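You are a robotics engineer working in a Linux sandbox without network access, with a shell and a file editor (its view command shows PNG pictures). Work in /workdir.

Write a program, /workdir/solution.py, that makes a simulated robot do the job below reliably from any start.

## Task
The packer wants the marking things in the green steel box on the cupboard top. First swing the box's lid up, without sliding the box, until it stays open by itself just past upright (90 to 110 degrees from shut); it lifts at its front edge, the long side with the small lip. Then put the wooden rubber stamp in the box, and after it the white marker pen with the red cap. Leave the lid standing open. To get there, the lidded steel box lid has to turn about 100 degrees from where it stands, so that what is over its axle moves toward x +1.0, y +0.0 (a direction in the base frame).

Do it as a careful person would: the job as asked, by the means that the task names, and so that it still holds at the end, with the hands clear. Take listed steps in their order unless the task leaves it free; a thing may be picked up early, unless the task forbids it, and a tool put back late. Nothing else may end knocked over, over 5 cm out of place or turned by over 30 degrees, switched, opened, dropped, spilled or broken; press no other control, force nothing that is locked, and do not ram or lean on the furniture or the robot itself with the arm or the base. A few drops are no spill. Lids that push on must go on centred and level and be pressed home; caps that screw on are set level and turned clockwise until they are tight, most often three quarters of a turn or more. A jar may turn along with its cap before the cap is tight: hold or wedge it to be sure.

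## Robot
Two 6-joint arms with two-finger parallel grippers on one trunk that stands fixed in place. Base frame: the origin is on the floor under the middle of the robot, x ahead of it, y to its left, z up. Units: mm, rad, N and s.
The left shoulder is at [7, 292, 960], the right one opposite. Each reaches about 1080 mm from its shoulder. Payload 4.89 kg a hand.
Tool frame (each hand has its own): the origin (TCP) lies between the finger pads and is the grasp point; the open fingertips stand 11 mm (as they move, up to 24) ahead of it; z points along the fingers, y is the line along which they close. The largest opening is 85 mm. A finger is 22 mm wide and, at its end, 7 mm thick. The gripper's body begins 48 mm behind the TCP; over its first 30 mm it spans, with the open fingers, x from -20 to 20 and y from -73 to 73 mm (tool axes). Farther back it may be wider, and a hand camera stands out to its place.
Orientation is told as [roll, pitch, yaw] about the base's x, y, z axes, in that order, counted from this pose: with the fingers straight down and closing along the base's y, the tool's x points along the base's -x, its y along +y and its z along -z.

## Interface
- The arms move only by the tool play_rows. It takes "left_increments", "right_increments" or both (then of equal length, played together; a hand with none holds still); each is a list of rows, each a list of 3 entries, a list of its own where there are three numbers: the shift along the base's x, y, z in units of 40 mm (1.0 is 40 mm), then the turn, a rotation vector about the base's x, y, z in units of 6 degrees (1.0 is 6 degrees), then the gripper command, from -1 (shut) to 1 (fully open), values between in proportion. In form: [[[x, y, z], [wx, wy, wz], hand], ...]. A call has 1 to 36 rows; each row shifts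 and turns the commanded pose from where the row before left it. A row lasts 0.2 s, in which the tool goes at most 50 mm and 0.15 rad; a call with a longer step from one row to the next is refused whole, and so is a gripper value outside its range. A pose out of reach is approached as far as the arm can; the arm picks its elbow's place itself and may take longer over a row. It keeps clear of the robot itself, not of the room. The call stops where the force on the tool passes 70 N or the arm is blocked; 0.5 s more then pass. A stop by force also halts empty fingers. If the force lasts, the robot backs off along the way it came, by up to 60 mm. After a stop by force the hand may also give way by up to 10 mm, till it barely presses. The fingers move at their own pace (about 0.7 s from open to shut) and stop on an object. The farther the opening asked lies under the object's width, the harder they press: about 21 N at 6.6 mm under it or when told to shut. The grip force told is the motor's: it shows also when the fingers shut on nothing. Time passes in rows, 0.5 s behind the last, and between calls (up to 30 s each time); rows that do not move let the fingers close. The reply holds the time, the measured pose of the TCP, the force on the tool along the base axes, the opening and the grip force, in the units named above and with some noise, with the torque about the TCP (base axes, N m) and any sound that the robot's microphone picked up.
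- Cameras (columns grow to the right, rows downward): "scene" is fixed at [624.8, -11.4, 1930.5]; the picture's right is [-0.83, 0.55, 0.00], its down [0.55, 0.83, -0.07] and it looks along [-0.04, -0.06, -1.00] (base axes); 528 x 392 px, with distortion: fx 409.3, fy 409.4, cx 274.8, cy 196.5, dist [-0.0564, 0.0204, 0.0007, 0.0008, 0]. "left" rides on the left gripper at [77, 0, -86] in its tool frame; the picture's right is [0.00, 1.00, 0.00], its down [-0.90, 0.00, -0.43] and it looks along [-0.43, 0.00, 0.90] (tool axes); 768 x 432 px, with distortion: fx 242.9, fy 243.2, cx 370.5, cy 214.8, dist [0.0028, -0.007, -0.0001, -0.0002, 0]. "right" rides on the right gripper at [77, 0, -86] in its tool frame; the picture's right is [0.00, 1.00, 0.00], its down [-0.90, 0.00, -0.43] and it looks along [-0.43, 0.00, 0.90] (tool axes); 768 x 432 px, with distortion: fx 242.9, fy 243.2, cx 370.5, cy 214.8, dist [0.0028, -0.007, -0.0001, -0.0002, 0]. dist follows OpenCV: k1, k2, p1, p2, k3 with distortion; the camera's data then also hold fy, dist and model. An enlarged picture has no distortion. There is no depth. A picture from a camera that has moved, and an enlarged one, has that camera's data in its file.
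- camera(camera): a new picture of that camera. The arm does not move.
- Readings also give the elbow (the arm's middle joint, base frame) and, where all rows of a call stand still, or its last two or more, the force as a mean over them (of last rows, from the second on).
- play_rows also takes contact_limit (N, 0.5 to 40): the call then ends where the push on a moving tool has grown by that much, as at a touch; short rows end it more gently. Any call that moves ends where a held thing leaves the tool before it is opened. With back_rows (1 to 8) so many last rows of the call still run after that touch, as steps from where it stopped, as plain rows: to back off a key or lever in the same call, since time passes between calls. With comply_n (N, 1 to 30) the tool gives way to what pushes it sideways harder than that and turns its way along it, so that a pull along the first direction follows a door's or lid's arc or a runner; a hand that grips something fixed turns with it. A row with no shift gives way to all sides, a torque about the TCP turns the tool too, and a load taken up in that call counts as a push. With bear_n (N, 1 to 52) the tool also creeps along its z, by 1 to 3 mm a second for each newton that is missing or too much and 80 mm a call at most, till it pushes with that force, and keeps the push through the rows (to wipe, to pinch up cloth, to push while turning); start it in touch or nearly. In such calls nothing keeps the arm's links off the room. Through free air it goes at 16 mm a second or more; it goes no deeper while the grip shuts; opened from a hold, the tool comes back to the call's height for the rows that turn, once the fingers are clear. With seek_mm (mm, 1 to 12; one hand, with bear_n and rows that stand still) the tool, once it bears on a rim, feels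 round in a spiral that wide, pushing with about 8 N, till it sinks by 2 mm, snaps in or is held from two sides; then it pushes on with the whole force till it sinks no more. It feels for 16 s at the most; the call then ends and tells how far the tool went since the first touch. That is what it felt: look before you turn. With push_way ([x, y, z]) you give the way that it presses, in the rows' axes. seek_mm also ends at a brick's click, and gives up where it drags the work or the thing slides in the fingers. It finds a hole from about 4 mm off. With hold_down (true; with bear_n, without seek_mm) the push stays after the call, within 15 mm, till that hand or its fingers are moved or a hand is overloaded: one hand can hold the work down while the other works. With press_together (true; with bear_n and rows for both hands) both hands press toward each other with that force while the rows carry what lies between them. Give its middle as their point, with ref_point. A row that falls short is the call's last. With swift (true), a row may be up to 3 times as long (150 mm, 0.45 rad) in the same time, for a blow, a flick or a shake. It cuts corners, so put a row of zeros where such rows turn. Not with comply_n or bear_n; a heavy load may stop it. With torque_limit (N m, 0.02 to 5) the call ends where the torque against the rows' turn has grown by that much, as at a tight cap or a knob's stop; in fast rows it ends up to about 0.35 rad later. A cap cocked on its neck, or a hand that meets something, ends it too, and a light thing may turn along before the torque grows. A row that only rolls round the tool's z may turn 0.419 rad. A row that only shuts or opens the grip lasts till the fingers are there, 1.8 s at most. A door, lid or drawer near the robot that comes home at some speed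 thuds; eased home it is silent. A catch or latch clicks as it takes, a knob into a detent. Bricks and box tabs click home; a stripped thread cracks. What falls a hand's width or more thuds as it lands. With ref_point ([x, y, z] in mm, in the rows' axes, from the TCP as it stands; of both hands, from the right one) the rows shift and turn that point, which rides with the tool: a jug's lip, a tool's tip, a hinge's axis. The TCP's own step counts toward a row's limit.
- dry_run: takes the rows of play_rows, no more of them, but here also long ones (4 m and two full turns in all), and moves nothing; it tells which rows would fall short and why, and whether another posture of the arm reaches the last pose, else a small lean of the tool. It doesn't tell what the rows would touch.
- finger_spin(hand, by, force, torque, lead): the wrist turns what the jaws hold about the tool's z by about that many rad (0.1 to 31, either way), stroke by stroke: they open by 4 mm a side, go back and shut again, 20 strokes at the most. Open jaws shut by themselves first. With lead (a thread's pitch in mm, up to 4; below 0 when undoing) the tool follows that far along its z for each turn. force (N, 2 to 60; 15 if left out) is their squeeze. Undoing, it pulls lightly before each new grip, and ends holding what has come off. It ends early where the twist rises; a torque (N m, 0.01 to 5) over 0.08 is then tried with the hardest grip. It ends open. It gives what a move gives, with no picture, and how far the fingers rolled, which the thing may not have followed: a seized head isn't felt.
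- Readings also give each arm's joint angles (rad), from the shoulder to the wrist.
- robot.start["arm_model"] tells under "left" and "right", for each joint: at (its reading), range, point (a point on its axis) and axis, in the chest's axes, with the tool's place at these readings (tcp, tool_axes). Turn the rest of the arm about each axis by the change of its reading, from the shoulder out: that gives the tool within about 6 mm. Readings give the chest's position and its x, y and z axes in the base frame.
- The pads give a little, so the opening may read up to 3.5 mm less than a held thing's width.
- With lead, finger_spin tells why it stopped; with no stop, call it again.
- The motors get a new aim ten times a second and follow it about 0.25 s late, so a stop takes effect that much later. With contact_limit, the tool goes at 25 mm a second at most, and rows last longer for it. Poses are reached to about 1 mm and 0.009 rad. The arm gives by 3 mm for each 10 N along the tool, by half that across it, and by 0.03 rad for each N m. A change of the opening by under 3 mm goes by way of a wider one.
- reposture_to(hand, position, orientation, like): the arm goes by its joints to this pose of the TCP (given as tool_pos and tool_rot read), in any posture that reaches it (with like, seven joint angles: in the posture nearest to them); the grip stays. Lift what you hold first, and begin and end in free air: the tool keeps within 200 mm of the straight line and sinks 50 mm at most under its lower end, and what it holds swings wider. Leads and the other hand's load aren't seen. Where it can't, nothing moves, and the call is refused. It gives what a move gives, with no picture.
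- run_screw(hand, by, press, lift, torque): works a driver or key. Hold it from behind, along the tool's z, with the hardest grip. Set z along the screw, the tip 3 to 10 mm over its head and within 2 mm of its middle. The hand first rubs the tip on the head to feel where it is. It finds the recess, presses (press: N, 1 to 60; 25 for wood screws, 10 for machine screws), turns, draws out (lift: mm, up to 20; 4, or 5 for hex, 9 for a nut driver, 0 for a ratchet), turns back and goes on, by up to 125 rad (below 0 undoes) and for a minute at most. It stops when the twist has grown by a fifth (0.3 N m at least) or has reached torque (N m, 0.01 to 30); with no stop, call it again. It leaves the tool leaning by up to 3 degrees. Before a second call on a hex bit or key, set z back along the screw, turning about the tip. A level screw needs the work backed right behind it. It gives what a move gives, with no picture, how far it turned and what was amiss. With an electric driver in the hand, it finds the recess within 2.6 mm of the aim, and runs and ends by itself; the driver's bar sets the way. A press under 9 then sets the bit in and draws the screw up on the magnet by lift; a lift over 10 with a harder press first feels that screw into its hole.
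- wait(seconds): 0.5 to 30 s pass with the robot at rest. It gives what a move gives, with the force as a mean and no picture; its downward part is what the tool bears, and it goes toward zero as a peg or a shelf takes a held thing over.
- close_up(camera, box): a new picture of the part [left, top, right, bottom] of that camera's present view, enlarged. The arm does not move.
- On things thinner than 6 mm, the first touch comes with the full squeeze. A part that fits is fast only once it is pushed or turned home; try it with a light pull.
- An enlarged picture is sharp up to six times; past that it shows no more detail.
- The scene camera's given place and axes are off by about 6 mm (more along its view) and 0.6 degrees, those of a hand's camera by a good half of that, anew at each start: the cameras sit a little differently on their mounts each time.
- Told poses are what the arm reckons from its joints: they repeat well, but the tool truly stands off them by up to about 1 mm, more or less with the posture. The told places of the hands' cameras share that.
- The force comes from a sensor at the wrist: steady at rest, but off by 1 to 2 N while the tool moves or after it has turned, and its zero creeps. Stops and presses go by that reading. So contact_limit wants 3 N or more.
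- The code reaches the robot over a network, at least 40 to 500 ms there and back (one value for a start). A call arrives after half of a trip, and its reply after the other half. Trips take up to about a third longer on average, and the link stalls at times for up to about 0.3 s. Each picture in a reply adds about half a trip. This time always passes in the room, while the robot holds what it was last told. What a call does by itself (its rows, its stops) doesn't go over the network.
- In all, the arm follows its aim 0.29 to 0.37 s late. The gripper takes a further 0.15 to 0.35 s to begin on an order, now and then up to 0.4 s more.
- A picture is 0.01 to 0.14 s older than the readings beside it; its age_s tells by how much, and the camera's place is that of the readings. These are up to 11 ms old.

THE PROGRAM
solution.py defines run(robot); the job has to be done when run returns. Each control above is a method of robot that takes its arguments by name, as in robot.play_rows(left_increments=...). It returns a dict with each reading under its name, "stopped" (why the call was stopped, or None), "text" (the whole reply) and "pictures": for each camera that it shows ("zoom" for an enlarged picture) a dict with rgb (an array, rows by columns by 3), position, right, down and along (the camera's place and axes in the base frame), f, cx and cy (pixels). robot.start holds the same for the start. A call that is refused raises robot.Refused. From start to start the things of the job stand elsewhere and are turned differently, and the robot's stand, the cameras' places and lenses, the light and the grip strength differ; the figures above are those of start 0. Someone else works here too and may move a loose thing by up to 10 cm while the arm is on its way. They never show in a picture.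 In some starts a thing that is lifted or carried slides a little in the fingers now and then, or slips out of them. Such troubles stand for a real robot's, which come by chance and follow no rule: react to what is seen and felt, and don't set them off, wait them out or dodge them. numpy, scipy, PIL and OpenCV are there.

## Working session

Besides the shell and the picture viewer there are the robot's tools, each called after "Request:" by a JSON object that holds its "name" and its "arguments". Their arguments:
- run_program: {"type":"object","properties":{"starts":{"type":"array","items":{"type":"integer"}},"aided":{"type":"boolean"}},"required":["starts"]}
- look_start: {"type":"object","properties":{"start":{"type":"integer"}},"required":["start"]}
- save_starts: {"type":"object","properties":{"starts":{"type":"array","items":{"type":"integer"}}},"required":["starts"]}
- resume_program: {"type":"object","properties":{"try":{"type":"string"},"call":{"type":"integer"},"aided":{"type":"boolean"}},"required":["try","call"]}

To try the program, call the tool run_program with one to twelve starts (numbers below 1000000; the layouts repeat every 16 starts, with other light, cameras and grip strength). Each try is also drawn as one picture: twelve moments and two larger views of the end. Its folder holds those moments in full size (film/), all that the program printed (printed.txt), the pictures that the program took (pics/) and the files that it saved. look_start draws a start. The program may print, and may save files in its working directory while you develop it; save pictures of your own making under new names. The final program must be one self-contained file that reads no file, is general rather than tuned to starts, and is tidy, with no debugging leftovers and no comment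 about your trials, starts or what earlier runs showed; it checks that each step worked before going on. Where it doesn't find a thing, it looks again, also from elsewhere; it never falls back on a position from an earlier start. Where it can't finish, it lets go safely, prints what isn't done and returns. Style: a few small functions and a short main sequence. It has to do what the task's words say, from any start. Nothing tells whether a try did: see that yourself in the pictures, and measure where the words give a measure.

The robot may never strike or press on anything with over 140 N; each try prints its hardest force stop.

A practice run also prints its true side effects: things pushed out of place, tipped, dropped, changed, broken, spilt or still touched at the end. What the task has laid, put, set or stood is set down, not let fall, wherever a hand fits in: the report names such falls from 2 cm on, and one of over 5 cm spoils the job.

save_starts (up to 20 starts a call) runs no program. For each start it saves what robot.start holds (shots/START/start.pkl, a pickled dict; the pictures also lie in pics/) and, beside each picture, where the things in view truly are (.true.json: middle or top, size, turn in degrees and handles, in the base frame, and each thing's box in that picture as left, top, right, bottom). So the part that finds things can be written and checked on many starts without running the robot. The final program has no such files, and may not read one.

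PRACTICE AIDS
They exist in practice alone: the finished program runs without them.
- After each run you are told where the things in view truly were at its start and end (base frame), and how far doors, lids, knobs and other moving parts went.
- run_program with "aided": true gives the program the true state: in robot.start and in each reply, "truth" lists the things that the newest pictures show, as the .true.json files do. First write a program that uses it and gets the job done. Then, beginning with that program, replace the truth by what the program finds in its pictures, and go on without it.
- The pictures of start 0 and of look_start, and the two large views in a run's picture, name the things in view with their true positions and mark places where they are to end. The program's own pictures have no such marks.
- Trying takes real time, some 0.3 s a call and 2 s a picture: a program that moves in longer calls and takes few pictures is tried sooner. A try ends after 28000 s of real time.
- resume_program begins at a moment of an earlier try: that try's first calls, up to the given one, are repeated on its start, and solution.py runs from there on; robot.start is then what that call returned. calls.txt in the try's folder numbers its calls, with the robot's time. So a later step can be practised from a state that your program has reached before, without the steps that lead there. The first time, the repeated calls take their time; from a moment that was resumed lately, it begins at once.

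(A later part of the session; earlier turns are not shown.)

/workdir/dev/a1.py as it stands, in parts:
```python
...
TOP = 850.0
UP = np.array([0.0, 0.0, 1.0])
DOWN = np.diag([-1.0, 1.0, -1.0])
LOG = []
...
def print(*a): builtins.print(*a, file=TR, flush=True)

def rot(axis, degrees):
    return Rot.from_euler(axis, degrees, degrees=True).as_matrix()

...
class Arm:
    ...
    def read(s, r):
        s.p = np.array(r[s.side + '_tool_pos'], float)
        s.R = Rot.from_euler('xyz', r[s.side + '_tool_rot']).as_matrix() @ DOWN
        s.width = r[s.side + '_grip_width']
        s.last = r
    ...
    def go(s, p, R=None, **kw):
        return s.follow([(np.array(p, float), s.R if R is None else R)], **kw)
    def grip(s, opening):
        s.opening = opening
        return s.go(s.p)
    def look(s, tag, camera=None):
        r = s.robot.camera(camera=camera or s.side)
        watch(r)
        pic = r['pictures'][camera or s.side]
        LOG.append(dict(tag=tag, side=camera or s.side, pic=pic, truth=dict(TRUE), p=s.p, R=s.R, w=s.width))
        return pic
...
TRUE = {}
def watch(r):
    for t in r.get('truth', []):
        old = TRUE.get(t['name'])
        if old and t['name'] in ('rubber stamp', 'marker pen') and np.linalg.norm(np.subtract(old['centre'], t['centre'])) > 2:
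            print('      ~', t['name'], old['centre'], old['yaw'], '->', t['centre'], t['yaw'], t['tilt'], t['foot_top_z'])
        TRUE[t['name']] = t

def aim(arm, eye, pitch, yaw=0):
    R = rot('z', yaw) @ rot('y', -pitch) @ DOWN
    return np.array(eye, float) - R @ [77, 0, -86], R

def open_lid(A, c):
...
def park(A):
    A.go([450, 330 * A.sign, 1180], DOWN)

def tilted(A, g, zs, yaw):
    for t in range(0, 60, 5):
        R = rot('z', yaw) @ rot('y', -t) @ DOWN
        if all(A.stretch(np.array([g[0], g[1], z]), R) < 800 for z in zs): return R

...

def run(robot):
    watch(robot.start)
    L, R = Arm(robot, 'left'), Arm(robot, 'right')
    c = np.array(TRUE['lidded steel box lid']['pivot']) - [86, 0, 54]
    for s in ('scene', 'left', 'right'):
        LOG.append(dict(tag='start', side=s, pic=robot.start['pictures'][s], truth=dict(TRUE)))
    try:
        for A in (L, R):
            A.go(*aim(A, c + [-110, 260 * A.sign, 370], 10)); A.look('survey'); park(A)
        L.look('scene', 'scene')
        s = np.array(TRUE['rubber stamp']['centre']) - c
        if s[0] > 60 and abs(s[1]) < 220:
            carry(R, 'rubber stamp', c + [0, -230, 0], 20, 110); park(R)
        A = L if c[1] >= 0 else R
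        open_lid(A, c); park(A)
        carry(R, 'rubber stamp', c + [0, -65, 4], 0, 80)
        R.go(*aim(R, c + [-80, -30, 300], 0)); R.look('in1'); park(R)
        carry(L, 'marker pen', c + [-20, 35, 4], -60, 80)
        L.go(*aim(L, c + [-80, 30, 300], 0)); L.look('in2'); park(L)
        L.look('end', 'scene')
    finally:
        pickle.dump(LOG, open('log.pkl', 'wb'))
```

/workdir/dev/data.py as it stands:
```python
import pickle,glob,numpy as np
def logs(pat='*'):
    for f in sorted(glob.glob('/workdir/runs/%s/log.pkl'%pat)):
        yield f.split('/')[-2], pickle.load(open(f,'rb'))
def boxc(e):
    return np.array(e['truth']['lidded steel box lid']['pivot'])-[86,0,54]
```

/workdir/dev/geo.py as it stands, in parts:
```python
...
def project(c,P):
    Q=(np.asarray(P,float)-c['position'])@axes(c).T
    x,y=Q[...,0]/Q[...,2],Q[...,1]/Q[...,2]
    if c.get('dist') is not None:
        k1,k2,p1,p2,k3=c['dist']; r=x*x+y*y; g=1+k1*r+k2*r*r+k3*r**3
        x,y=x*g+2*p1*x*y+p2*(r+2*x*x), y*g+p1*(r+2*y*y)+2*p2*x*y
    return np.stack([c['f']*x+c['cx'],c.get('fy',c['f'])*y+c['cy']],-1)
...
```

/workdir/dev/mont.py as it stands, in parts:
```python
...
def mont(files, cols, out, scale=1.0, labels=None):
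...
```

```bash
cd /workdir/dev; cat > v1.py <<'E'
from data import *; from mont import mont
for name,L in logs('012_start16'):
    print([ (e['tag'],e['side']) for e in L])
    S=[e for e in L if e['tag'] in ('survey','rubber stamp_hover','rubber stamp_pre','rubber stamp_at','marker pen_hover','marker pen_pre','marker pen_at')]
    mont([e['pic']['rgb'][...,::-1].copy() for e in S],2,'m0.png',1,[e['tag'] for e in S])
    print({k:v for k,v in S[0]['pic'].items() if k!='rgb'})
    for k,v in L[-1]['truth'].items(): print(v)
E
python3 v1.py
```

```text
[('start', 'scene'), ('start', 'left'), ('start', 'right'), ('survey', 'left'), ('survey', 'right'), ('scene', 'scene'), ('box_top', 'right'), ('box_front', 'right'), ('box_side', 'right'), ('box_near', 'right'), ('lid_half', 'right'), ('open_top', 'right'), ('rubber stamp_hover', 'right'), ('rubber stamp_pre', 'right'), ('rubber stamp_at', 'right'), ('rubber stamp_shut', 'right'), ('rubber stamp_held', 'right'), ('in1', 'right'), ('marker pen_hover', 'left'), ('marker pen_pre', 'left'), ('marker pen_at', 'left'), ('marker pen_shut', 'left'), ('marker pen_held', 'left'), ('in2', 'left'), ('end', 'scene')]
{'position': array([ 690. ,  210.7, 1219.5]), 'right': array([ 4.8e-03,  1.0e+00, -7.0e-04]), 'down': array([ 0.8135, -0.0035,  0.5815]), 'along': array([ 0.5814, -0.0034, -0.8135]), 'f': 242.9, 'cx': 370.5, 'cy': 214.8, 'fy': 243.2, 'dist': array([ 0.0028, -0.007 , -0.0001, -0.0002,  0.    ]), 'model': 'radial', 'age_s': 0.078}
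{'name': 'lidded steel box lid', 'centre': [930.0, -50.0, 984.0], 'handles': [[937.0, -50.0, 1070.0]], 'moves': 'turns', 'axis': [0.0, 1.0, 0.0], 'pivot': [886.0, -50.0, 904.0], 'now': 105.0, 'shut_open': [0.0, 105.0]}
{'name': 'rubber stamp', 'centre': [800.0, -115.0, 893.0], 'size': [62.0, 32.0, 78.0], 'yaw': -110.0, 'tilt': 0, 'foot_top_z': [854.0, 932.0], 'handles': [[800.0, -115.0, 915.0]]}
{'name': 'marker pen', 'centre': [781.0, -14.0, 863.0], 'size': [135.0, 20.0, 18.0], 'yaw': 120.0, 'tilt': 0, 'foot_top_z': [854.0, 872.0]}
{'name': 'open cardboard box', 'centre': [915.0, 458.0, 930.0], 'size': [408.0, 227.0, 160.0], 'yaw': -90.0, 'tilt': 0, 'foot_top_z': [850.0, 1010.0]}
{'name': 'kitchen scale tare button', 'centre': [1044.0, 182.0, 869.0], 'handles': [[1044.0, 182.0, 871.0]], 'moves': 'slides', 'axis': [0.0, 0.0, -1.0], 'now': -0.0, 'shut_open': [0.0, 2.0]}
{'name': 'lidded steel box', 'centre': [800.0, -50.0, 876.0], 'size': [250.0, 168.0, 53.0], 'yaw': -90.0, 'tilt': 0, 'foot_top_z': [850.0, 903.0]}
{'name': 'order card', 'centre': [788.0, -420.0, 851.0], 'size': [127.0, 76.0, 2.0], 'yaw': -86.0, 'tilt': 0, 'foot_top_z': [850.0, 852.0]}
{'name': 'ink pad', 'centre': [978.0, -300.0, 858.0], 'size': [110.0, 144.0, 16.0], 'yaw': -90.0, 'tilt': 0, 'foot_top_z': [850.0, 866.0]}
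{'name': 'measuring jug', 'centre': [828.0, -630.0, 922.0], 'size': [173.0, 120.0, 145.0], 'yaw': -90.0, 'tilt': 0, 'foot_top_z': [850.0, 995.0], 'handles': [[828.0, -710.0, 930.0]]}
{'name': 'spray bottle trigger', 'centre': [1185.0, -400.0, 1075.0], 'handles': [[1192.0, -400.0, 1070.0]], 'moves': 'turns', 'axis': [0.0, 1.0, 0.0], 'pivot': [1181.0, -400.0, 1098.0], 'now': -0.0, 'shut_open': [0.0, 20.0]}
{'name': 'spray bottle', 'centre': [1148.0, -400.0, 985.0], 'size': [111.0, 58.0, 270.0], 'yaw': -180.0, 'tilt': 0, 'foot_top_z': [850.0, 1120.0]}
{'name': 'packing card', 'centre': [1120.0, -50.0, 851.0], 'size': [127.0, 76.0, 2.0], 'yaw': -90.0, 'tilt': 0, 'foot_top_z': [850.0, 852.0]}
{'name': 'right packing cupboard door', 'centre': [707.0, -373.0, 665.0], 'handles': [[660.0, -47.0, 720.0]], 'moves': 'turns', 'axis': [0.0, 0.0, 1.0], 'pivot': [698.0, -748.0, 665.0], 'now': 0.0, 'shut_open': [0.0, 108.0]}
{'name': 'voided card', 'centre': [1150.0, -230.0, 851.0], 'size': [127.0, 76.0, 2.0], 'yaw': -90.0, 'tilt': 0, 'foot_top_z': [849.0, 853.0]}
{'name': 'kitchen scale', 'centre': [1130.0, 237.0, 859.0], 'size': [170.0, 220.0, 18.0], 'yaw': -90.0, 'tilt': 0, 'foot_top_z': [850.0, 868.0]}
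{'name': 'cash box', 'top': [800.0, -50.0, 854.0], 'size': [229.0, 147.0], 'yaw': -90.0}
{'name': 'lid', 'centre': [1108.0, -620.0, 1110.0], 'size': [48.0, 48.0, 22.0], 'yaw': -90.0, 'tilt': 0, 'foot_top_z': [1099.0, 1121.0]}
{'name': 'deionised water jug', 'centre': [1108.0, -620.0, 984.0], 'size': [170.0, 118.0, 268.0], 'yaw': -90.0, 'tilt': 0, 'foot_top_z': [850.0, 1118.0], 'handles': [[1108.0, -689.0, 1021.0]]}
{'name': 'left packing cupboard door', 'centre': [707.0, 373.0, 665.0], 'handles': [[660.0, 47.0, 720.0]], 'moves': 'turns', 'axis': [0.0, 0.0, -1.0], 'pivot': [698.0, 748.0, 665.0], 'now': 0.0, 'shut_open': [0.0, 108.0]}
```

View /workdir/dev/m0.png

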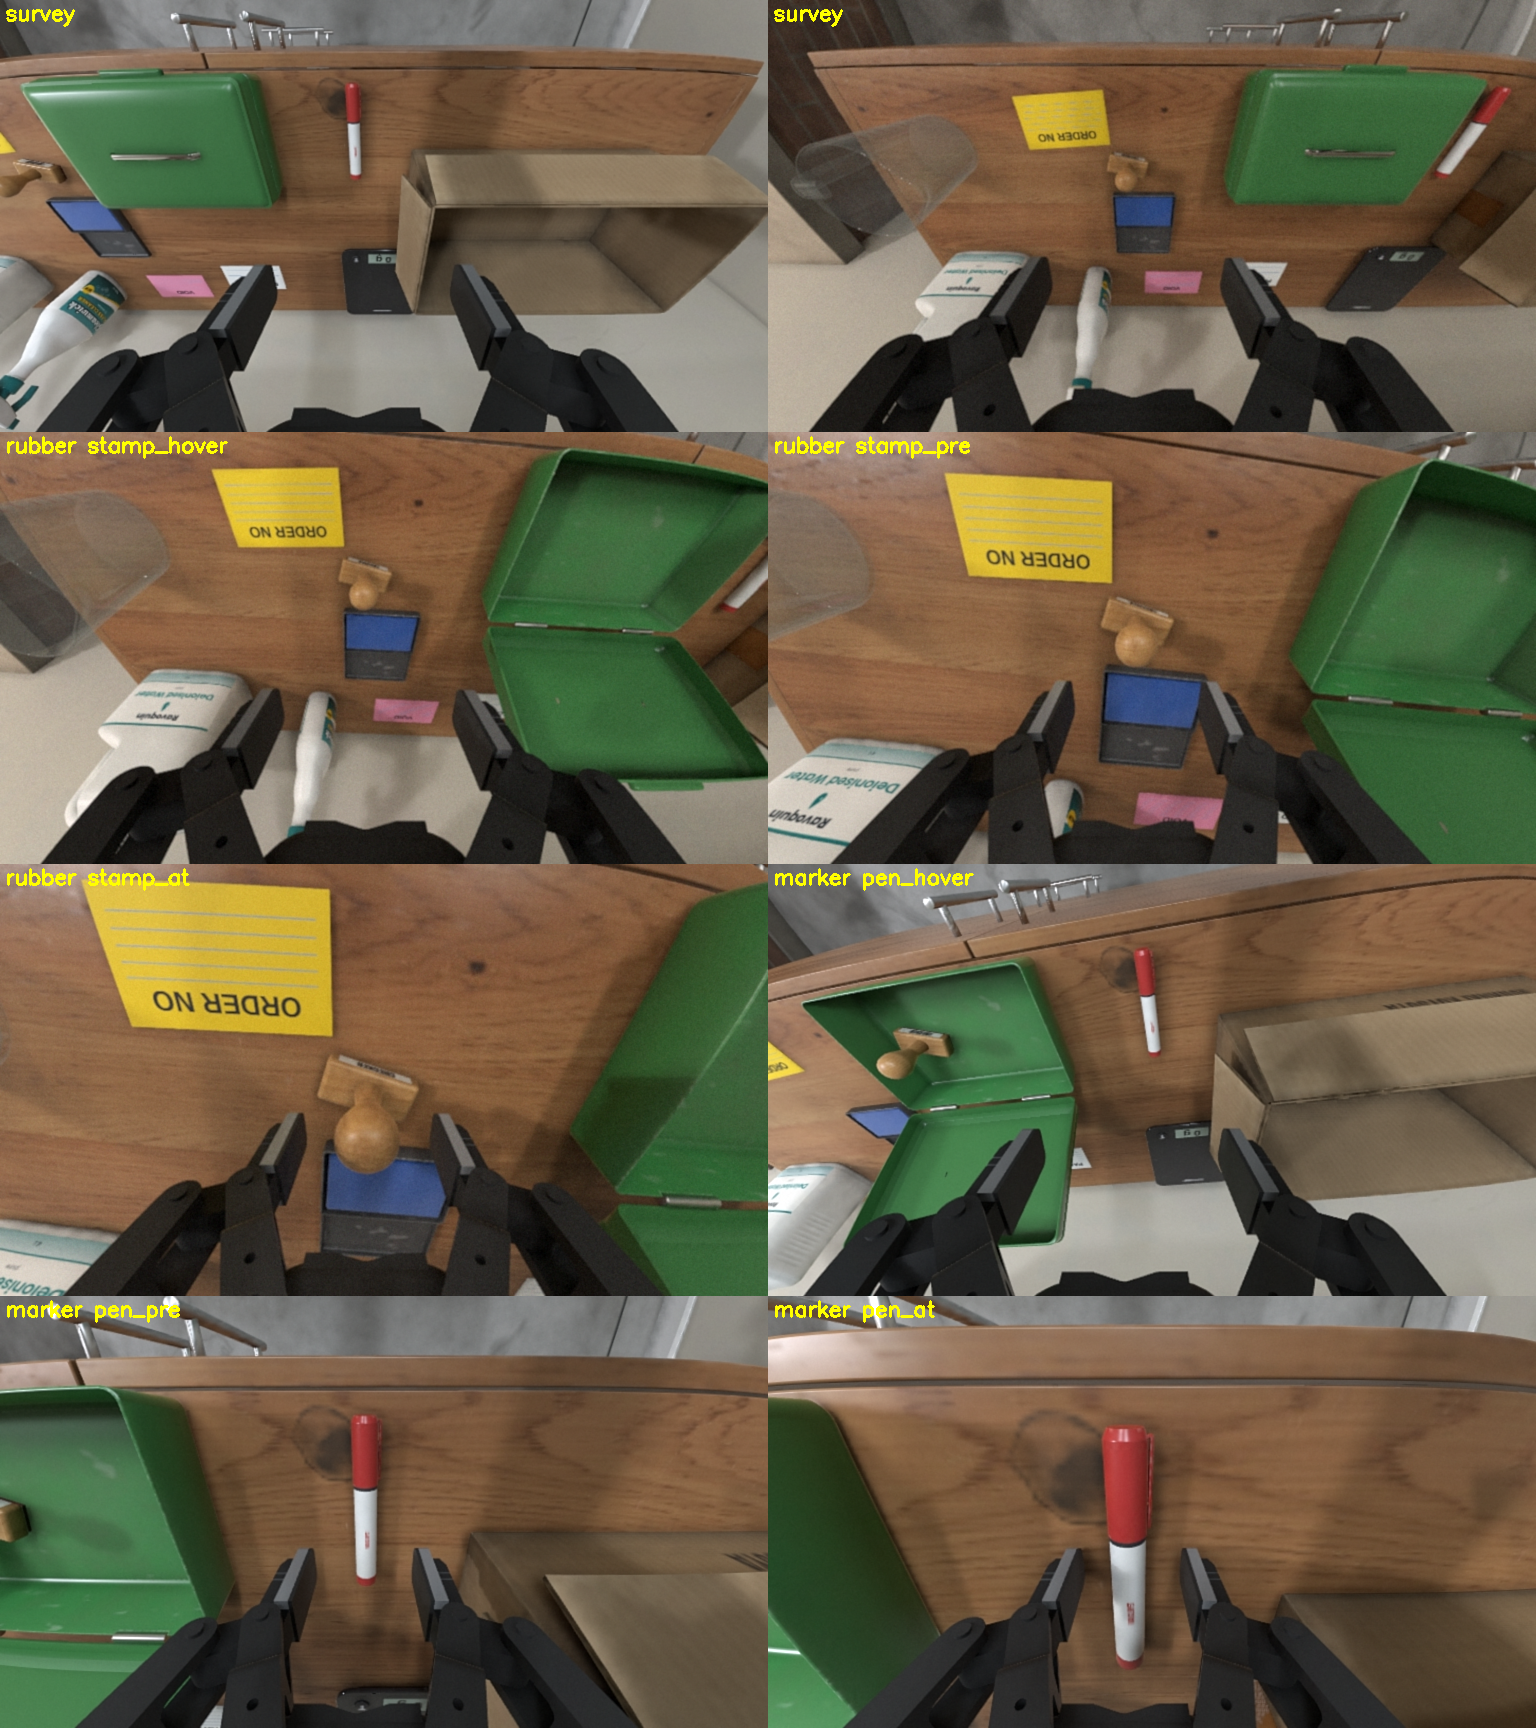

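```bash
cd /workdir/dev; python3 - <<'E'
s=open('a1.py').read()
head=s[:s.index('def run(robot):')]
tail='''
def survey(L, R, c, tag):
    for A in (L, R):
        for dx, dy, z, pitch in ((-130, 110, 370, 10), (-60, 300, 400, 5), (-130, 490, 370, 10)):
            A.opening = 85
            A.go(*aim(A, c + [dx, dy * A.sign, z], pitch)); A.look(tag)
        park(A)
    L.look(tag, 'scene')

def toss(A, name, dest, tilt, yaw):
    g = np.array(TRUE[name]['centre'], float)
    T = TRUE[name]
    az = np.degrees(np.arctan2(*(g - A.base)[1::-1]))
    if name == 'rubber stamp':
        g = np.array(T['handles'][0], float)
        if T['tilt'] > 10: az = (T['yaw'] + (90 if T['tilt'] < 100 else 0) + 90) % 180 - 90
        R = tilted(A, g, [g[2] + 120], az); p = g - R[:, 2] * 10; A.opening = 65
    else:
        R = tilted(A, g, [g[2] + 120], (T['yaw'] + 90) % 180 - 90); p = g - R[:, 2] * 16 + UP * 11 * np.hypot(*R[:2, 2]); A.opening = 50
    A.go([p[0], p[1], TOP + 260], R); A.go(p + UP * 70, R); A.look(name + '_pre')
    A.go(p + UP * 25); A.go(p, step=8, contact_limit=5); A.look(name + '_at'); A.grip(0)
    A.go(p + UP * 110)
    Q = rot('z', yaw) @ rot('y', -tilt) @ DOWN
    A.go([dest[0], dest[1], A.p[2]], Q); A.go(dest, Q, step=20); A.grip(70); A.go(A.p + UP * 150)
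    hover(A, name)

def hover(A, name):
    A.opening = 85
    g = np.array(TRUE[name]['centre'], float)
    for dy in (-70, 70):
        A.go(*aim(A, [min(g[0] - 150, C[0] - 60), g[1] + dy, TOP + 320], 12)); A.look(name + '_hover')

def run(robot):
    global C
    watch(robot.start)
    L, R = Arm(robot, 'left'), Arm(robot, 'right')
    C = c = np.array(TRUE['lidded steel box lid']['pivot']) - [86, 0, 54]
    rng = np.random.default_rng(int(robot.start['pictures']['scene']['rgb'].sum()))
    for s in ('scene', 'left', 'right'):
        LOG.append(dict(tag='start', side=s, pic=robot.start['pictures'][s], truth=dict(TRUE)))
    try:
        survey(L, R, c, 'survey')
        hover(R, 'rubber stamp')
        toss(R, 'rubber stamp', c + [rng.uniform(-10, 60), rng.uniform(-400, -240), 105], rng.uniform(38, 50), rng.uniform(-50, 50)); park(R)
        hover(L, 'marker pen')
        toss(L, 'marker pen', c + [rng.uniform(-30, 10), rng.uniform(210, 250), 60], 5, rng.uniform(-70, 70)); park(L)
        A = L if c[1] >= 0 else R
        open_lid(A, c); park(A)
        survey(L, R, c, 'survey2')
        toss(R, 'rubber stamp', c + [rng.uniform(-10, 10), rng.uniform(-50, -10), 100], 0, rng.uniform(-50, 50)); park(R)
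        toss(L, 'marker pen', c + [-15, 30, 90], 0, rng.uniform(-70, 70)); park(L)
    finally:
        pickle.dump(LOG, open('log.pkl', 'wb'))
'''
open('a2.py','w').write(head+tail)
E
cp a2.py ../solution.py
```

```text
(no output)
```

Request:
{"name": "run_program", "arguments": {"starts": [25,26,27,28,29,30,31,38], "aided": true}}

```text
start 25: the program ran to its end; ended at 239 s after 127 calls; force stops 0; side effects: marker was dropped, not set down; marker pen was let fall 6 cm into its place; picture: runs/013_start25/film.png
truly, at the start (base frame, mm): lidded steel box lid middle [798.0, 0.0, 926.0], turned to -0.0 degrees (shut 0.0, open 105.0); rubber stamp middle [837.0, -178.0, 889.0], turned 159.0 degrees; marker pen middle [800.0, 240.0, 859.0], turned -180.0 degrees
truly, at the end (base frame, mm): lidded steel box lid middle [930.0, 0.0, 984.0], turned to 105.0 degrees (shut 0.0, open 105.0); rubber stamp middle [894.0, -428.0, 866.0], turned 104.0 degrees; cash box top [800.0, 0.0, 854.0], turned -90.0 degrees; marker pen middle [803.0, 30.0, 863.0], turned -172.0 degrees
truly, parts that move: lidded steel box lid turns from 0 (shut) to 105 (open) degrees: -0 at the start, -0 to 105 on the way, 105 at the end; kitchen scale tare button slides from 0 (shut) to 2 (open) mm: -0 at the start, -0 to -0 on the way, -0 at the end; spray bottle trigger turns from 0 (shut) to 20 (open) degrees: -0 at the start, -0 to -0 on the way, -0 at the end; right packing cupboard door turns from 0 (shut) to 108 (open) degrees: 0 at the start, 0 to 0 on the way, 0 at the end; left packing cupboard door turns from 0 (shut) to 108 (open) degrees: 0 at the start, 0 to 0 on the way, 0 at the end

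start 26: the program ran to its end; ended at 180 s after 127 calls; force stops 0; side effects: marker was dropped, not set down; marker pen was let fall 6 cm into its place; picture: runs/013_start26/film.png
truly, at the start (base frame, mm): lidded steel box lid middle [748.0, -50.0, 926.0], turned to -0.0 degrees (shut 0.0, open 105.0); rubber stamp middle [714.0, -259.0, 889.0], turned 166.0 degrees; marker pen middle [750.0, 190.0, 859.0], turned 180.0 degrees; order card middle [738.0, -420.0, 851.0], turned -86.0 degrees
truly, at the end (base frame, mm): lidded steel box lid middle [880.0, -50.0, 984.0], turned to 105.0 degrees (shut 0.0, open 105.0); rubber stamp middle [742.0, -90.0, 893.0], turned 135.0 degrees; cash box top [750.0, -50.0, 854.0], turned -90.0 degrees; marker pen middle [750.0, -25.0, 864.0], turned -171.0 degrees; order card middle [735.0, -439.0, 851.0], turned -94.0 degrees
truly, parts that move: lidded steel box lid turns from 0 (shut) to 105 (open) degrees: -0 at the start, -0 to 105 on the way, 105 at the end; kitchen scale tare button slides from 0 (shut) to 2 (open) mm: -0 at the start, -0 to -0 on the way, -0 at the end; spray bottle trigger turns from 0 (shut) to 20 (open) degrees: -0 at the start, -0 to -0 on the way, -0 at the end; right packing cupboard door turns from 0 (shut) to 108 (open) degrees: 0 at the start, 0 to 0 on the way, 0 at the end; left packing cupboard door turns from 0 (shut) to 108 (open) degrees: 0 at the start, 0 to 0 on the way, 0 at the end

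start 27: the program ran to its end; ended at 186 s after 127 calls; force stops 0; side effects: stamp was dropped, not set down; marker was dropped, not set down; rubber stamp was let fall 7 cm into its place; marker pen was let fall 6 cm into its place; picture: runs/013_start27/film.png
truly, at the start (base frame, mm): lidded steel box lid middle [798.0, 0.0, 926.0], turned to -0.0 degrees (shut 0.0, open 105.0); rubber stamp middle [834.0, -274.0, 889.0], turned -153.0 degrees; marker pen middle [800.0, 240.0, 859.0], turned 180.0 degrees
truly, at the end (base frame, mm): lidded steel box lid middle [930.0, 0.0, 984.0], turned to 105.0 degrees (shut 0.0, open 105.0); rubber stamp middle [796.0, -59.0, 870.0], turned -62.0 degrees; cash box top [800.0, 0.0, 854.0], turned -90.0 degrees; marker pen middle [786.0, 31.0, 862.0], turned -150.0 degrees
truly, parts that move: lidded steel box lid turns from 0 (shut) to 105 (open) degrees: -0 at the start, -0 to 105 on the way, 105 at the end; kitchen scale tare button slides from 0 (shut) to 2 (open) mm: -0 at the start, -0 to -0 on the way, -0 at the end; spray bottle trigger turns from 0 (shut) to 20 (open) degrees: -0 at the start, -0 to -0 on the way, -0 at the end; right packing cupboard door turns from 0 (shut) to 108 (open) degrees: 0 at the start, 0 to 0 on the way, 0 at the end; left packing cupboard door turns from 0 (shut) to 108 (open) degrees: 0 at the start, 0 to 0 on the way, 0 at the end

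start 28: the program ran to its end; ended at 199 s after 127 calls; force stops 0; side effects: none; picture: runs/013_start28/film.png
truly, at the start (base frame, mm): lidded steel box lid middle [798.0, 0.0, 926.0], turned to -0.0 degrees (shut 0.0, open 105.0); rubber stamp middle [943.0, -392.0, 889.0], turned -174.0 degrees; marker pen middle [800.0, 240.0, 859.0], turned -180.0 degrees
truly, at the end (base frame, mm): lidded steel box lid middle [930.0, -1.0, 984.0], turned to 105.0 degrees (shut 0.0, open 105.0); rubber stamp middle [840.0, -298.0, 866.0], turned -100.0 degrees; cash box top [800.0, -1.0, 854.0], turned -90.0 degrees; marker pen middle [798.0, 162.0, 859.0], turned -179.0 degrees
truly, parts that move: lidded steel box lid turns from 0 (shut) to 105 (open) degrees: -0 at the start, -0 to 105 on the way, 105 at the end; kitchen scale tare button slides from 0 (shut) to 2 (open) mm: -0 at the start, -0 to -0 on the way, -0 at the end; spray bottle trigger turns from 0 (shut) to 20 (open) degrees: -0 at the start, -0 to -0 on the way, -0 at the end; right packing cupboard door turns from 0 (shut) to 108 (open) degrees: 0 at the start, 0 to 0 on the way, 0 at the end; left packing cupboard door turns from 0 (shut) to 108 (open) degrees: 0 at the start, 0 to 0 on the way, 0 at the end

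start 29: the program ran to its end; ended at 212 s after 127 calls; force stops 0; side effects: marker was dropped, not set down; marker pen was let fall 6 cm into its place; picture: runs/013_start29/film.png
truly, at the start (base frame, mm): lidded steel box lid middle [748.0, 0.0, 926.0], turned to -0.0 degrees (shut 0.0, open 105.0); rubber stamp middle [945.0, -142.0, 889.0], turned -4.0 degrees; marker pen middle [750.0, 240.0, 859.0], turned -180.0 degrees
truly, at the end (base frame, mm): lidded steel box lid middle [880.0, 0.0, 984.0], turned to 105.0 degrees (shut 0.0, open 105.0); rubber stamp middle [749.0, -25.0, 893.0], turned -5.0 degrees; cash box top [750.0, 0.0, 854.0], turned -90.0 degrees; marker pen middle [747.0, 31.0, 863.0], turned -159.0 degrees; order card middle [738.0, -370.0, 851.0], turned -86.0 degrees
truly, parts that move: lidded steel box lid turns from 0 (shut) to 105 (open) degrees: -0 at the start, -0 to 105 on the way, 105 at the end; kitchen scale tare button slides from 0 (shut) to 2 (open) mm: -0 at the start, -0 to -0 on the way, -0 at the end; spray bottle trigger turns from 0 (shut) to 20 (open) degrees: -0 at the start, -0 to -0 on the way, -0 at the end; right packing cupboard door turns from 0 (shut) to 108 (open) degrees: 0 at the start, 0 to 0 on the way, 0 at the end; left packing cupboard door turns from 0 (shut) to 108 (open) degrees: 0 at the start, 0 to 0 on the way, 0 at the end

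start 30: the program ran to its end; ended at 218 s after 127 calls; force stops 0; side effects: marker pen was let fall 5 cm into its place; picture: runs/013_start30/film.png
truly, at the start (base frame, mm): lidded steel box lid middle [748.0, 0.0, 926.0], turned to -0.0 degrees (shut 0.0, open 105.0); rubber stamp middle [831.0, -377.0, 889.0], turned -50.0 degrees; marker pen middle [750.0, 240.0, 859.0], turned -180.0 degrees
truly, at the end (base frame, mm): lidded steel box lid middle [880.0, 0.0, 984.0], turned to 105.0 degrees (shut 0.0, open 105.0); rubber stamp middle [668.0, -204.0, 864.0], turned -130.0 degrees; cash box top [750.0, 0.0, 854.0], turned -90.0 degrees; marker pen middle [738.0, 32.0, 863.0], turned -151.0 degrees; order card middle [735.0, -371.0, 851.0], turned -85.0 degrees
truly, parts that move: lidded steel box lid turns from 0 (shut) to 105 (open) degrees: -0 at the start, -0 to 105 on the way, 105 at the end; kitchen scale tare button slides from 0 (shut) to 2 (open) mm: -0 at the start, -0 to -0 on the way, -0 at the end; spray bottle trigger turns from 0 (shut) to 20 (open) degrees: -0 at the start, -0 to -0 on the way, -0 at the end; right packing cupboard door turns from 0 (shut) to 108 (open) degrees: 0 at the start, 0 to 0 on the way, 0 at the end; left packing cupboard door turns from 0 (shut) to 108 (open) degrees: 0 at the start, 0 to 0 on the way, 0 at the end

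start 31: the program ran to its end; ended at 225 s after 127 calls; force stops 0; side effects: stamp was dropped, not set down; marker was dropped, not set down; rubber stamp was let fall 5 cm into its place; marker pen was let fall 6 cm into its place; picture: runs/013_start31/film.png
truly, at the start (base frame, mm): lidded steel box lid middle [748.0, -50.0, 926.0], turned to -0.0 degrees (shut 0.0, open 105.0); rubber stamp middle [822.0, -419.0, 889.0], turned 147.0 degrees; marker pen middle [750.0, 190.0, 859.0], turned 180.0 degrees
truly, at the end (base frame, mm): lidded steel box lid middle [880.0, -50.0, 984.0], turned to 105.0 degrees (shut 0.0, open 105.0); rubber stamp middle [859.0, -295.0, 880.0], turned 34.0 degrees; cash box top [750.0, -50.0, 854.0], turned -90.0 degrees; marker pen middle [735.0, -20.0, 863.0], turned 143.0 degrees; order card middle [738.0, -420.0, 851.0], turned -86.0 degrees
truly, parts that move: lidded steel box lid turns from 0 (shut) to 105 (open) degrees: -0 at the start, -0 to 105 on the way, 105 at the end; kitchen scale tare button slides from 0 (shut) to 2 (open) mm: -0 at the start, -0 to -0 on the way, -0 at the end; spray bottle trigger turns from 0 (shut) to 20 (open) degrees: -0 at the start, -0 to -0 on the way, -0 at the end; right packing cupboard door turns from 0 (shut) to 108 (open) degrees: 0 at the start, 0 to 0 on the way, 0 at the end; left packing cupboard door turns from 0 (shut) to 108 (open) degrees: 0 at the start, 0 to 0 on the way, 0 at the end

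start 38: the program ran to its end; ended at 197 s after 127 calls; force stops 0; side effects: marker pen was let fall 4 cm into its place; picture: runs/013_start38/film.png
truly, at the start (base frame, mm): lidded steel box lid middle [798.0, 0.0, 926.0], turned to -0.0 degrees (shut 0.0, open 105.0); rubber stamp middle [936.0, -45.0, 889.0], turned -114.0 degrees; marker pen middle [800.0, 240.0, 859.0], turned 180.0 degrees
truly, at the end (base frame, mm): lidded steel box lid middle [930.0, 0.0, 984.0], turned to 105.0 degrees (shut 0.0, open 105.0); rubber stamp middle [798.0, -33.0, 893.0], turned -105.0 degrees; cash box top [800.0, 0.0, 854.0], turned -90.0 degrees; marker pen middle [787.0, 33.0, 863.0], turned -146.0 degrees
truly, parts that move: lidded steel box lid turns from 0 (shut) to 105 (open) degrees: -0 at the start, -0 to 105 on the way, 105 at the end; kitchen scale tare button slides from 0 (shut) to 2 (open) mm: -0 at the start, -0 to -0 on the way, -0 at the end; spray bottle trigger turns from 0 (shut) to 20 (open) degrees: -0 at the start, -0 to -0 on the way, -0 at the end; right packing cupboard door turns from 0 (shut) to 108 (open) degrees: 0 at the start, 0 to 0 on the way, 0 at the end; left packing cupboard door turns from 0 (shut) to 108 (open) degrees: 0 at the start, 0 to 0 on the way, 0 at the end
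```

```bash
cd /workdir; for s in 25 28 30 31; do echo == $s; grep -nE "~|left the tool|stopped" runs/013_start$s/trace.txt | cut -c1-220; done; cd dev; cat > v1.py <<'E'
from data import *; from mont import mont
from geo import *
ims=[];lab=[]
for name,L in logs('013*'):
    S=[e for e in L if e['tag'] in ('rubber stamp_hover','rubber stamp_pre','rubber stamp_at')]
    for e in S:
        t=e['truth']['rubber stamp']; c=e['pic']
        uv=project(c,t['centre']); d=np.linalg.norm(np.array(t['centre'])-c['position']); r=int(243*75/d)
        im=cv2.getRectSubPix(c['rgb'],(2*r,2*r),tuple(map(float,uv)))
        ims.append(cv2.resize(im,(170,170),interpolation=cv2.INTER_CUBIC)[...,::-1].copy()); lab.append('%s %d'%(name[-2:],t['tilt']))
mont(ims,10,'m0.png',1,lab)
E
python3 v1.py
```

```text
== 25
17:      ~ rubber stamp [837.0, -178.0, 889.0] 159.0 -> [837.0, -178.0, 999.0] 159.0 0 [960.0, 1038.0]
19:      ~ rubber stamp [837.0, -178.0, 999.0] 159.0 -> [829.0, -395.0, 1007.0] 96.0 38 [955.0, 1059.0]
21:      ~ rubber stamp [829.0, -395.0, 1007.0] 96.0 -> [829.0, -395.0, 930.0] 97.0 38 [878.0, 982.0]
23:      ~ rubber stamp [829.0, -395.0, 930.0] 97.0 -> [860.0, -379.0, 866.0] 105.0 89 [849.0, 882.0]
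36:      ~ marker pen [800.0, 241.0, 859.0] 180.0 -> [801.0, 241.0, 969.0] 180.0 1 [959.0, 978.0]
38:      ~ marker pen [801.0, 241.0, 969.0] 180.0 -> [793.0, 211.0, 969.0] 148.0 5 [954.0, 983.0]
40:      ~ marker pen [793.0, 211.0, 969.0] 148.0 -> [793.0, 211.0, 894.0] 147.0 5 [879.0, 910.0]
42:      ~ marker pen [793.0, 211.0, 894.0] 147.0 -> [794.0, 210.0, 859.0] 147.0 0 [850.0, 868.0]
51:left 117.9 aim [706.  15. 926.] err [-4.2 -0.3 -0.5] w 50.4 0.4 f [-0.4, -0.2, 0.0] ["stopped in row 10 (left hand): the force on the tool changed by as much as was asked; the commanded pose now lies on the row's line
75:      ~ rubber stamp [860.0, -379.0, 866.0] 105.0 -> [891.0, -424.0, 866.0] 108.0 89 [849.0, 882.0]
76:right 185.2 aim [ 881. -373.  876.] err [-0.3  0.   7.6] w 65.2 0.1 f [-0.5, 0.2, -0.9] ["stopped in row 4 (right hand): the force on the tool changed by as much as was asked; the commanded pose now lies on the row's 
77:      ~ rubber stamp [891.0, -424.0, 866.0] 108.0 -> [894.0, -428.0, 866.0] 104.0 89 [849.0, 882.0]
93:      ~ marker pen [794.0, 211.0, 859.0] 147.0 -> [794.0, 211.0, 969.0] 147.0 1 [960.0, 978.0]
95:      ~ marker pen [794.0, 211.0, 969.0] 147.0 -> [785.0, 31.0, 969.0] -174.0 1 [959.0, 978.0]
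97:      ~ marker pen [785.0, 31.0, 969.0] -174.0 -> [784.0, 31.0, 924.0] -174.0 1 [915.0, 933.0]
99:      ~ marker pen [784.0, 31.0, 924.0] -174.0 -> [803.0, 30.0, 863.0] -172.0 18 [852.0, 875.0]
== 28
17:      ~ rubber stamp [943.0, -391.0, 889.0] -173.0 -> [943.0, -392.0, 999.0] -173.0 0 [960.0, 1038.0]
19:      ~ rubber stamp [943.0, -392.0, 999.0] -173.0 -> [814.0, -315.0, 1005.0] -165.0 33 [955.0, 1055.0]
21:      ~ rubber stamp [814.0, -315.0, 1005.0] -165.0 -> [814.0, -316.0, 929.0] -165.0 34 [879.0, 980.0]
23:      ~ rubber stamp [814.0, -316.0, 929.0] -165.0 -> [791.0, -290.0, 866.0] -146.0 89 [849.0, 882.0]
33:      ~ marker pen [800.0, 240.0, 859.0] -180.0 -> [798.0, 163.0, 859.0] -179.0 154 [846.0, 873.0]
48:left 93.7 aim [706.  15. 926.] err [-4.9 -0.1 -0.4] w 50.4 0.3 f [-0.5, -0.2, -0.6] ["stopped in row 11 (left hand): the force on the tool changed by as much as was asked; the commanded pose now lies on the row's line
75:      ~ rubber stamp [791.0, -290.0, 866.0] -146.0 -> [790.0, -291.0, 976.0] -146.0 89 [959.0, 992.0]
76:right 160.0 aim [805. -23. 986.] err [ -13.  -122.2    0.4] w 0.0 33.4 f [-0.8, 0.0, -0.1] ['stopped in row 8 (right hand): the held thing left the tool; the commanded pose is now the measured one']
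77:      ~ rubber stamp [790.0, -291.0, 976.0] -146.0 -> [840.0, -298.0, 866.0] -100.0 89 [849.0, 882.0]
87:left 181.4 aim [798. 162. 875.] err [-0.3  0.6 23.2] w 50.4 0.1 f [-0.5, 1.0, -1.0] ["stopped in row 2 (left hand): the force on the tool changed by as much as was asked; the commanded pose now lies on the row's line,
== 30
17:      ~ rubber stamp [831.0, -377.0, 889.0] -51.0 -> [831.0, -377.0, 998.0] -51.0 0 [959.0, 1037.0]
19:      ~ rubber stamp [831.0, -377.0, 998.0] -51.0 -> [788.0, -324.0, 1006.0] -110.0 41 [956.0, 1056.0]
21:      ~ rubber stamp [788.0, -324.0, 1006.0] -110.0 -> [788.0, -325.0, 930.0] -110.0 40 [880.0, 980.0]
23:      ~ rubber stamp [788.0, -325.0, 930.0] -110.0 -> [840.0, -363.0, 866.0] -127.0 89 [849.0, 882.0]
36:      ~ marker pen [750.0, 242.0, 859.0] 180.0 -> [750.0, 242.0, 968.0] -180.0 2 [959.0, 978.0]
38:      ~ marker pen [750.0, 242.0, 968.0] -180.0 -> [756.0, 247.0, 968.0] -173.0 5 [953.0, 983.0]
40:      ~ marker pen [756.0, 247.0, 968.0] -173.0 -> [757.0, 247.0, 894.0] -173.0 5 [879.0, 909.0]
42:      ~ marker pen [757.0, 247.0, 894.0] -173.0 -> [758.0, 248.0, 859.0] -172.0 0 [850.0, 868.0]
51:left 102.7 aim [656.  15. 926.] err [-4.5  0.3  0.2] w 50.2 0.1 f [-0.2, 0.3, 0.1] ["stopped in row 10 (left hand): the force on the tool changed by as much as was asked; the commanded pose now lies on the row's line,
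78:      ~ rubber stamp [840.0, -363.0, 866.0] -127.0 -> [840.0, -363.0, 975.0] -127.0 89 [959.0, 992.0]
79:right 175.6 aim [742. -31. 985.] err [ 2.4 -9.9  0.4] w 0.0 30.2 f [1.2, 1.6, -0.4] ['stopped in row 10 (right hand): the held thing left the tool; the commanded pose is now the measured one']
80:      ~ rubber stamp [840.0, -363.0, 975.0] -127.0 -> [668.0, -204.0, 864.0] -130.0 92 [848.0, 881.0]
93:      ~ marker pen [758.0, 250.0, 859.0] -171.0 -> [757.0, 249.0, 969.0] -171.0 2 [959.0, 978.0]
95:      ~ marker pen [757.0, 249.0, 969.0] -171.0 -> [735.0, 32.0, 969.0] -154.0 2 [959.0, 979.0]
97:      ~ marker pen [735.0, 32.0, 969.0] -154.0 -> [734.0, 30.0, 924.0] -154.0 2 [914.0, 933.0]
99:      ~ marker pen [734.0, 30.0, 924.0] -154.0 -> [738.0, 32.0, 863.0] -151.0 0 [854.0, 872.0]
== 31
17:      ~ rubber stamp [822.0, -419.0, 889.0] 146.0 -> [821.0, -419.0, 999.0] 146.0 0 [960.0, 1038.0]
19:      ~ rubber stamp [821.0, -419.0, 999.0] 146.0 -> [762.0, -333.0, 1008.0] 179.0 46 [956.0, 1060.0]
21:      ~ rubber stamp [762.0, -333.0, 1008.0] 179.0 -> [763.0, -334.0, 931.0] 179.0 45 [879.0, 983.0]
23:      ~ rubber stamp [763.0, -334.0, 931.0] 179.0 -> [831.0, -314.0, 880.0] 34.0 92 [848.0, 913.0]
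36:      ~ marker pen [750.0, 191.0, 859.0] 180.0 -> [750.0, 191.0, 970.0] 180.0 1 [961.0, 979.0]
38:      ~ marker pen [750.0, 191.0, 970.0] 180.0 -> [748.0, 169.0, 970.0] -141.0 5 [955.0, 985.0]
40:      ~ marker pen [748.0, 169.0, 970.0] -141.0 -> [748.0, 169.0, 894.0] -141.0 5 [880.0, 909.0]
42:      ~ marker pen [748.0, 169.0, 894.0] -141.0 -> [749.0, 173.0, 859.0] -141.0 18 [847.0, 870.0]
51:right 107.5 aim [656. -65. 926.] err [-4.7  0.6 -0.3] w 50.0 0.5 f [0.0, -0.3, 0.0] ["stopped in row 10 (right hand): the force on the tool changed by as much as was asked; the commanded pose now lies on the row's lin
75:right 173.5 aim [ 849. -301.  890.] err [-0.1 -1.2 32.7] w 65.7 1.0 f [0.0, -0.3, 3.5] ["stopped in row 2 (right hand): the force on the tool changed by as much as was asked; the commanded pose now lies on the row's l
77:      ~ rubber stamp [831.0, -314.0, 880.0] 33.0 -> [859.0, -295.0, 880.0] 31.0 92 [848.0, 912.0]
92:      ~ marker pen [748.0, 174.0, 859.0] -141.0 -> [748.0, 174.0, 969.0] -141.0 15 [957.0, 980.0]
94:      ~ marker pen [748.0, 174.0, 969.0] -141.0 -> [736.0, -19.0, 968.0] 143.0 15 [956.0, 980.0]
96:      ~ marker pen [736.0, -19.0, 968.0] 143.0 -> [736.0, -19.0, 924.0] 143.0 15 [912.0, 935.0]
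98:      ~ marker pen [736.0, -19.0, 924.0] 143.0 -> [735.0, -20.0, 863.0] 143.0 18 [851.0, 874.0]
```

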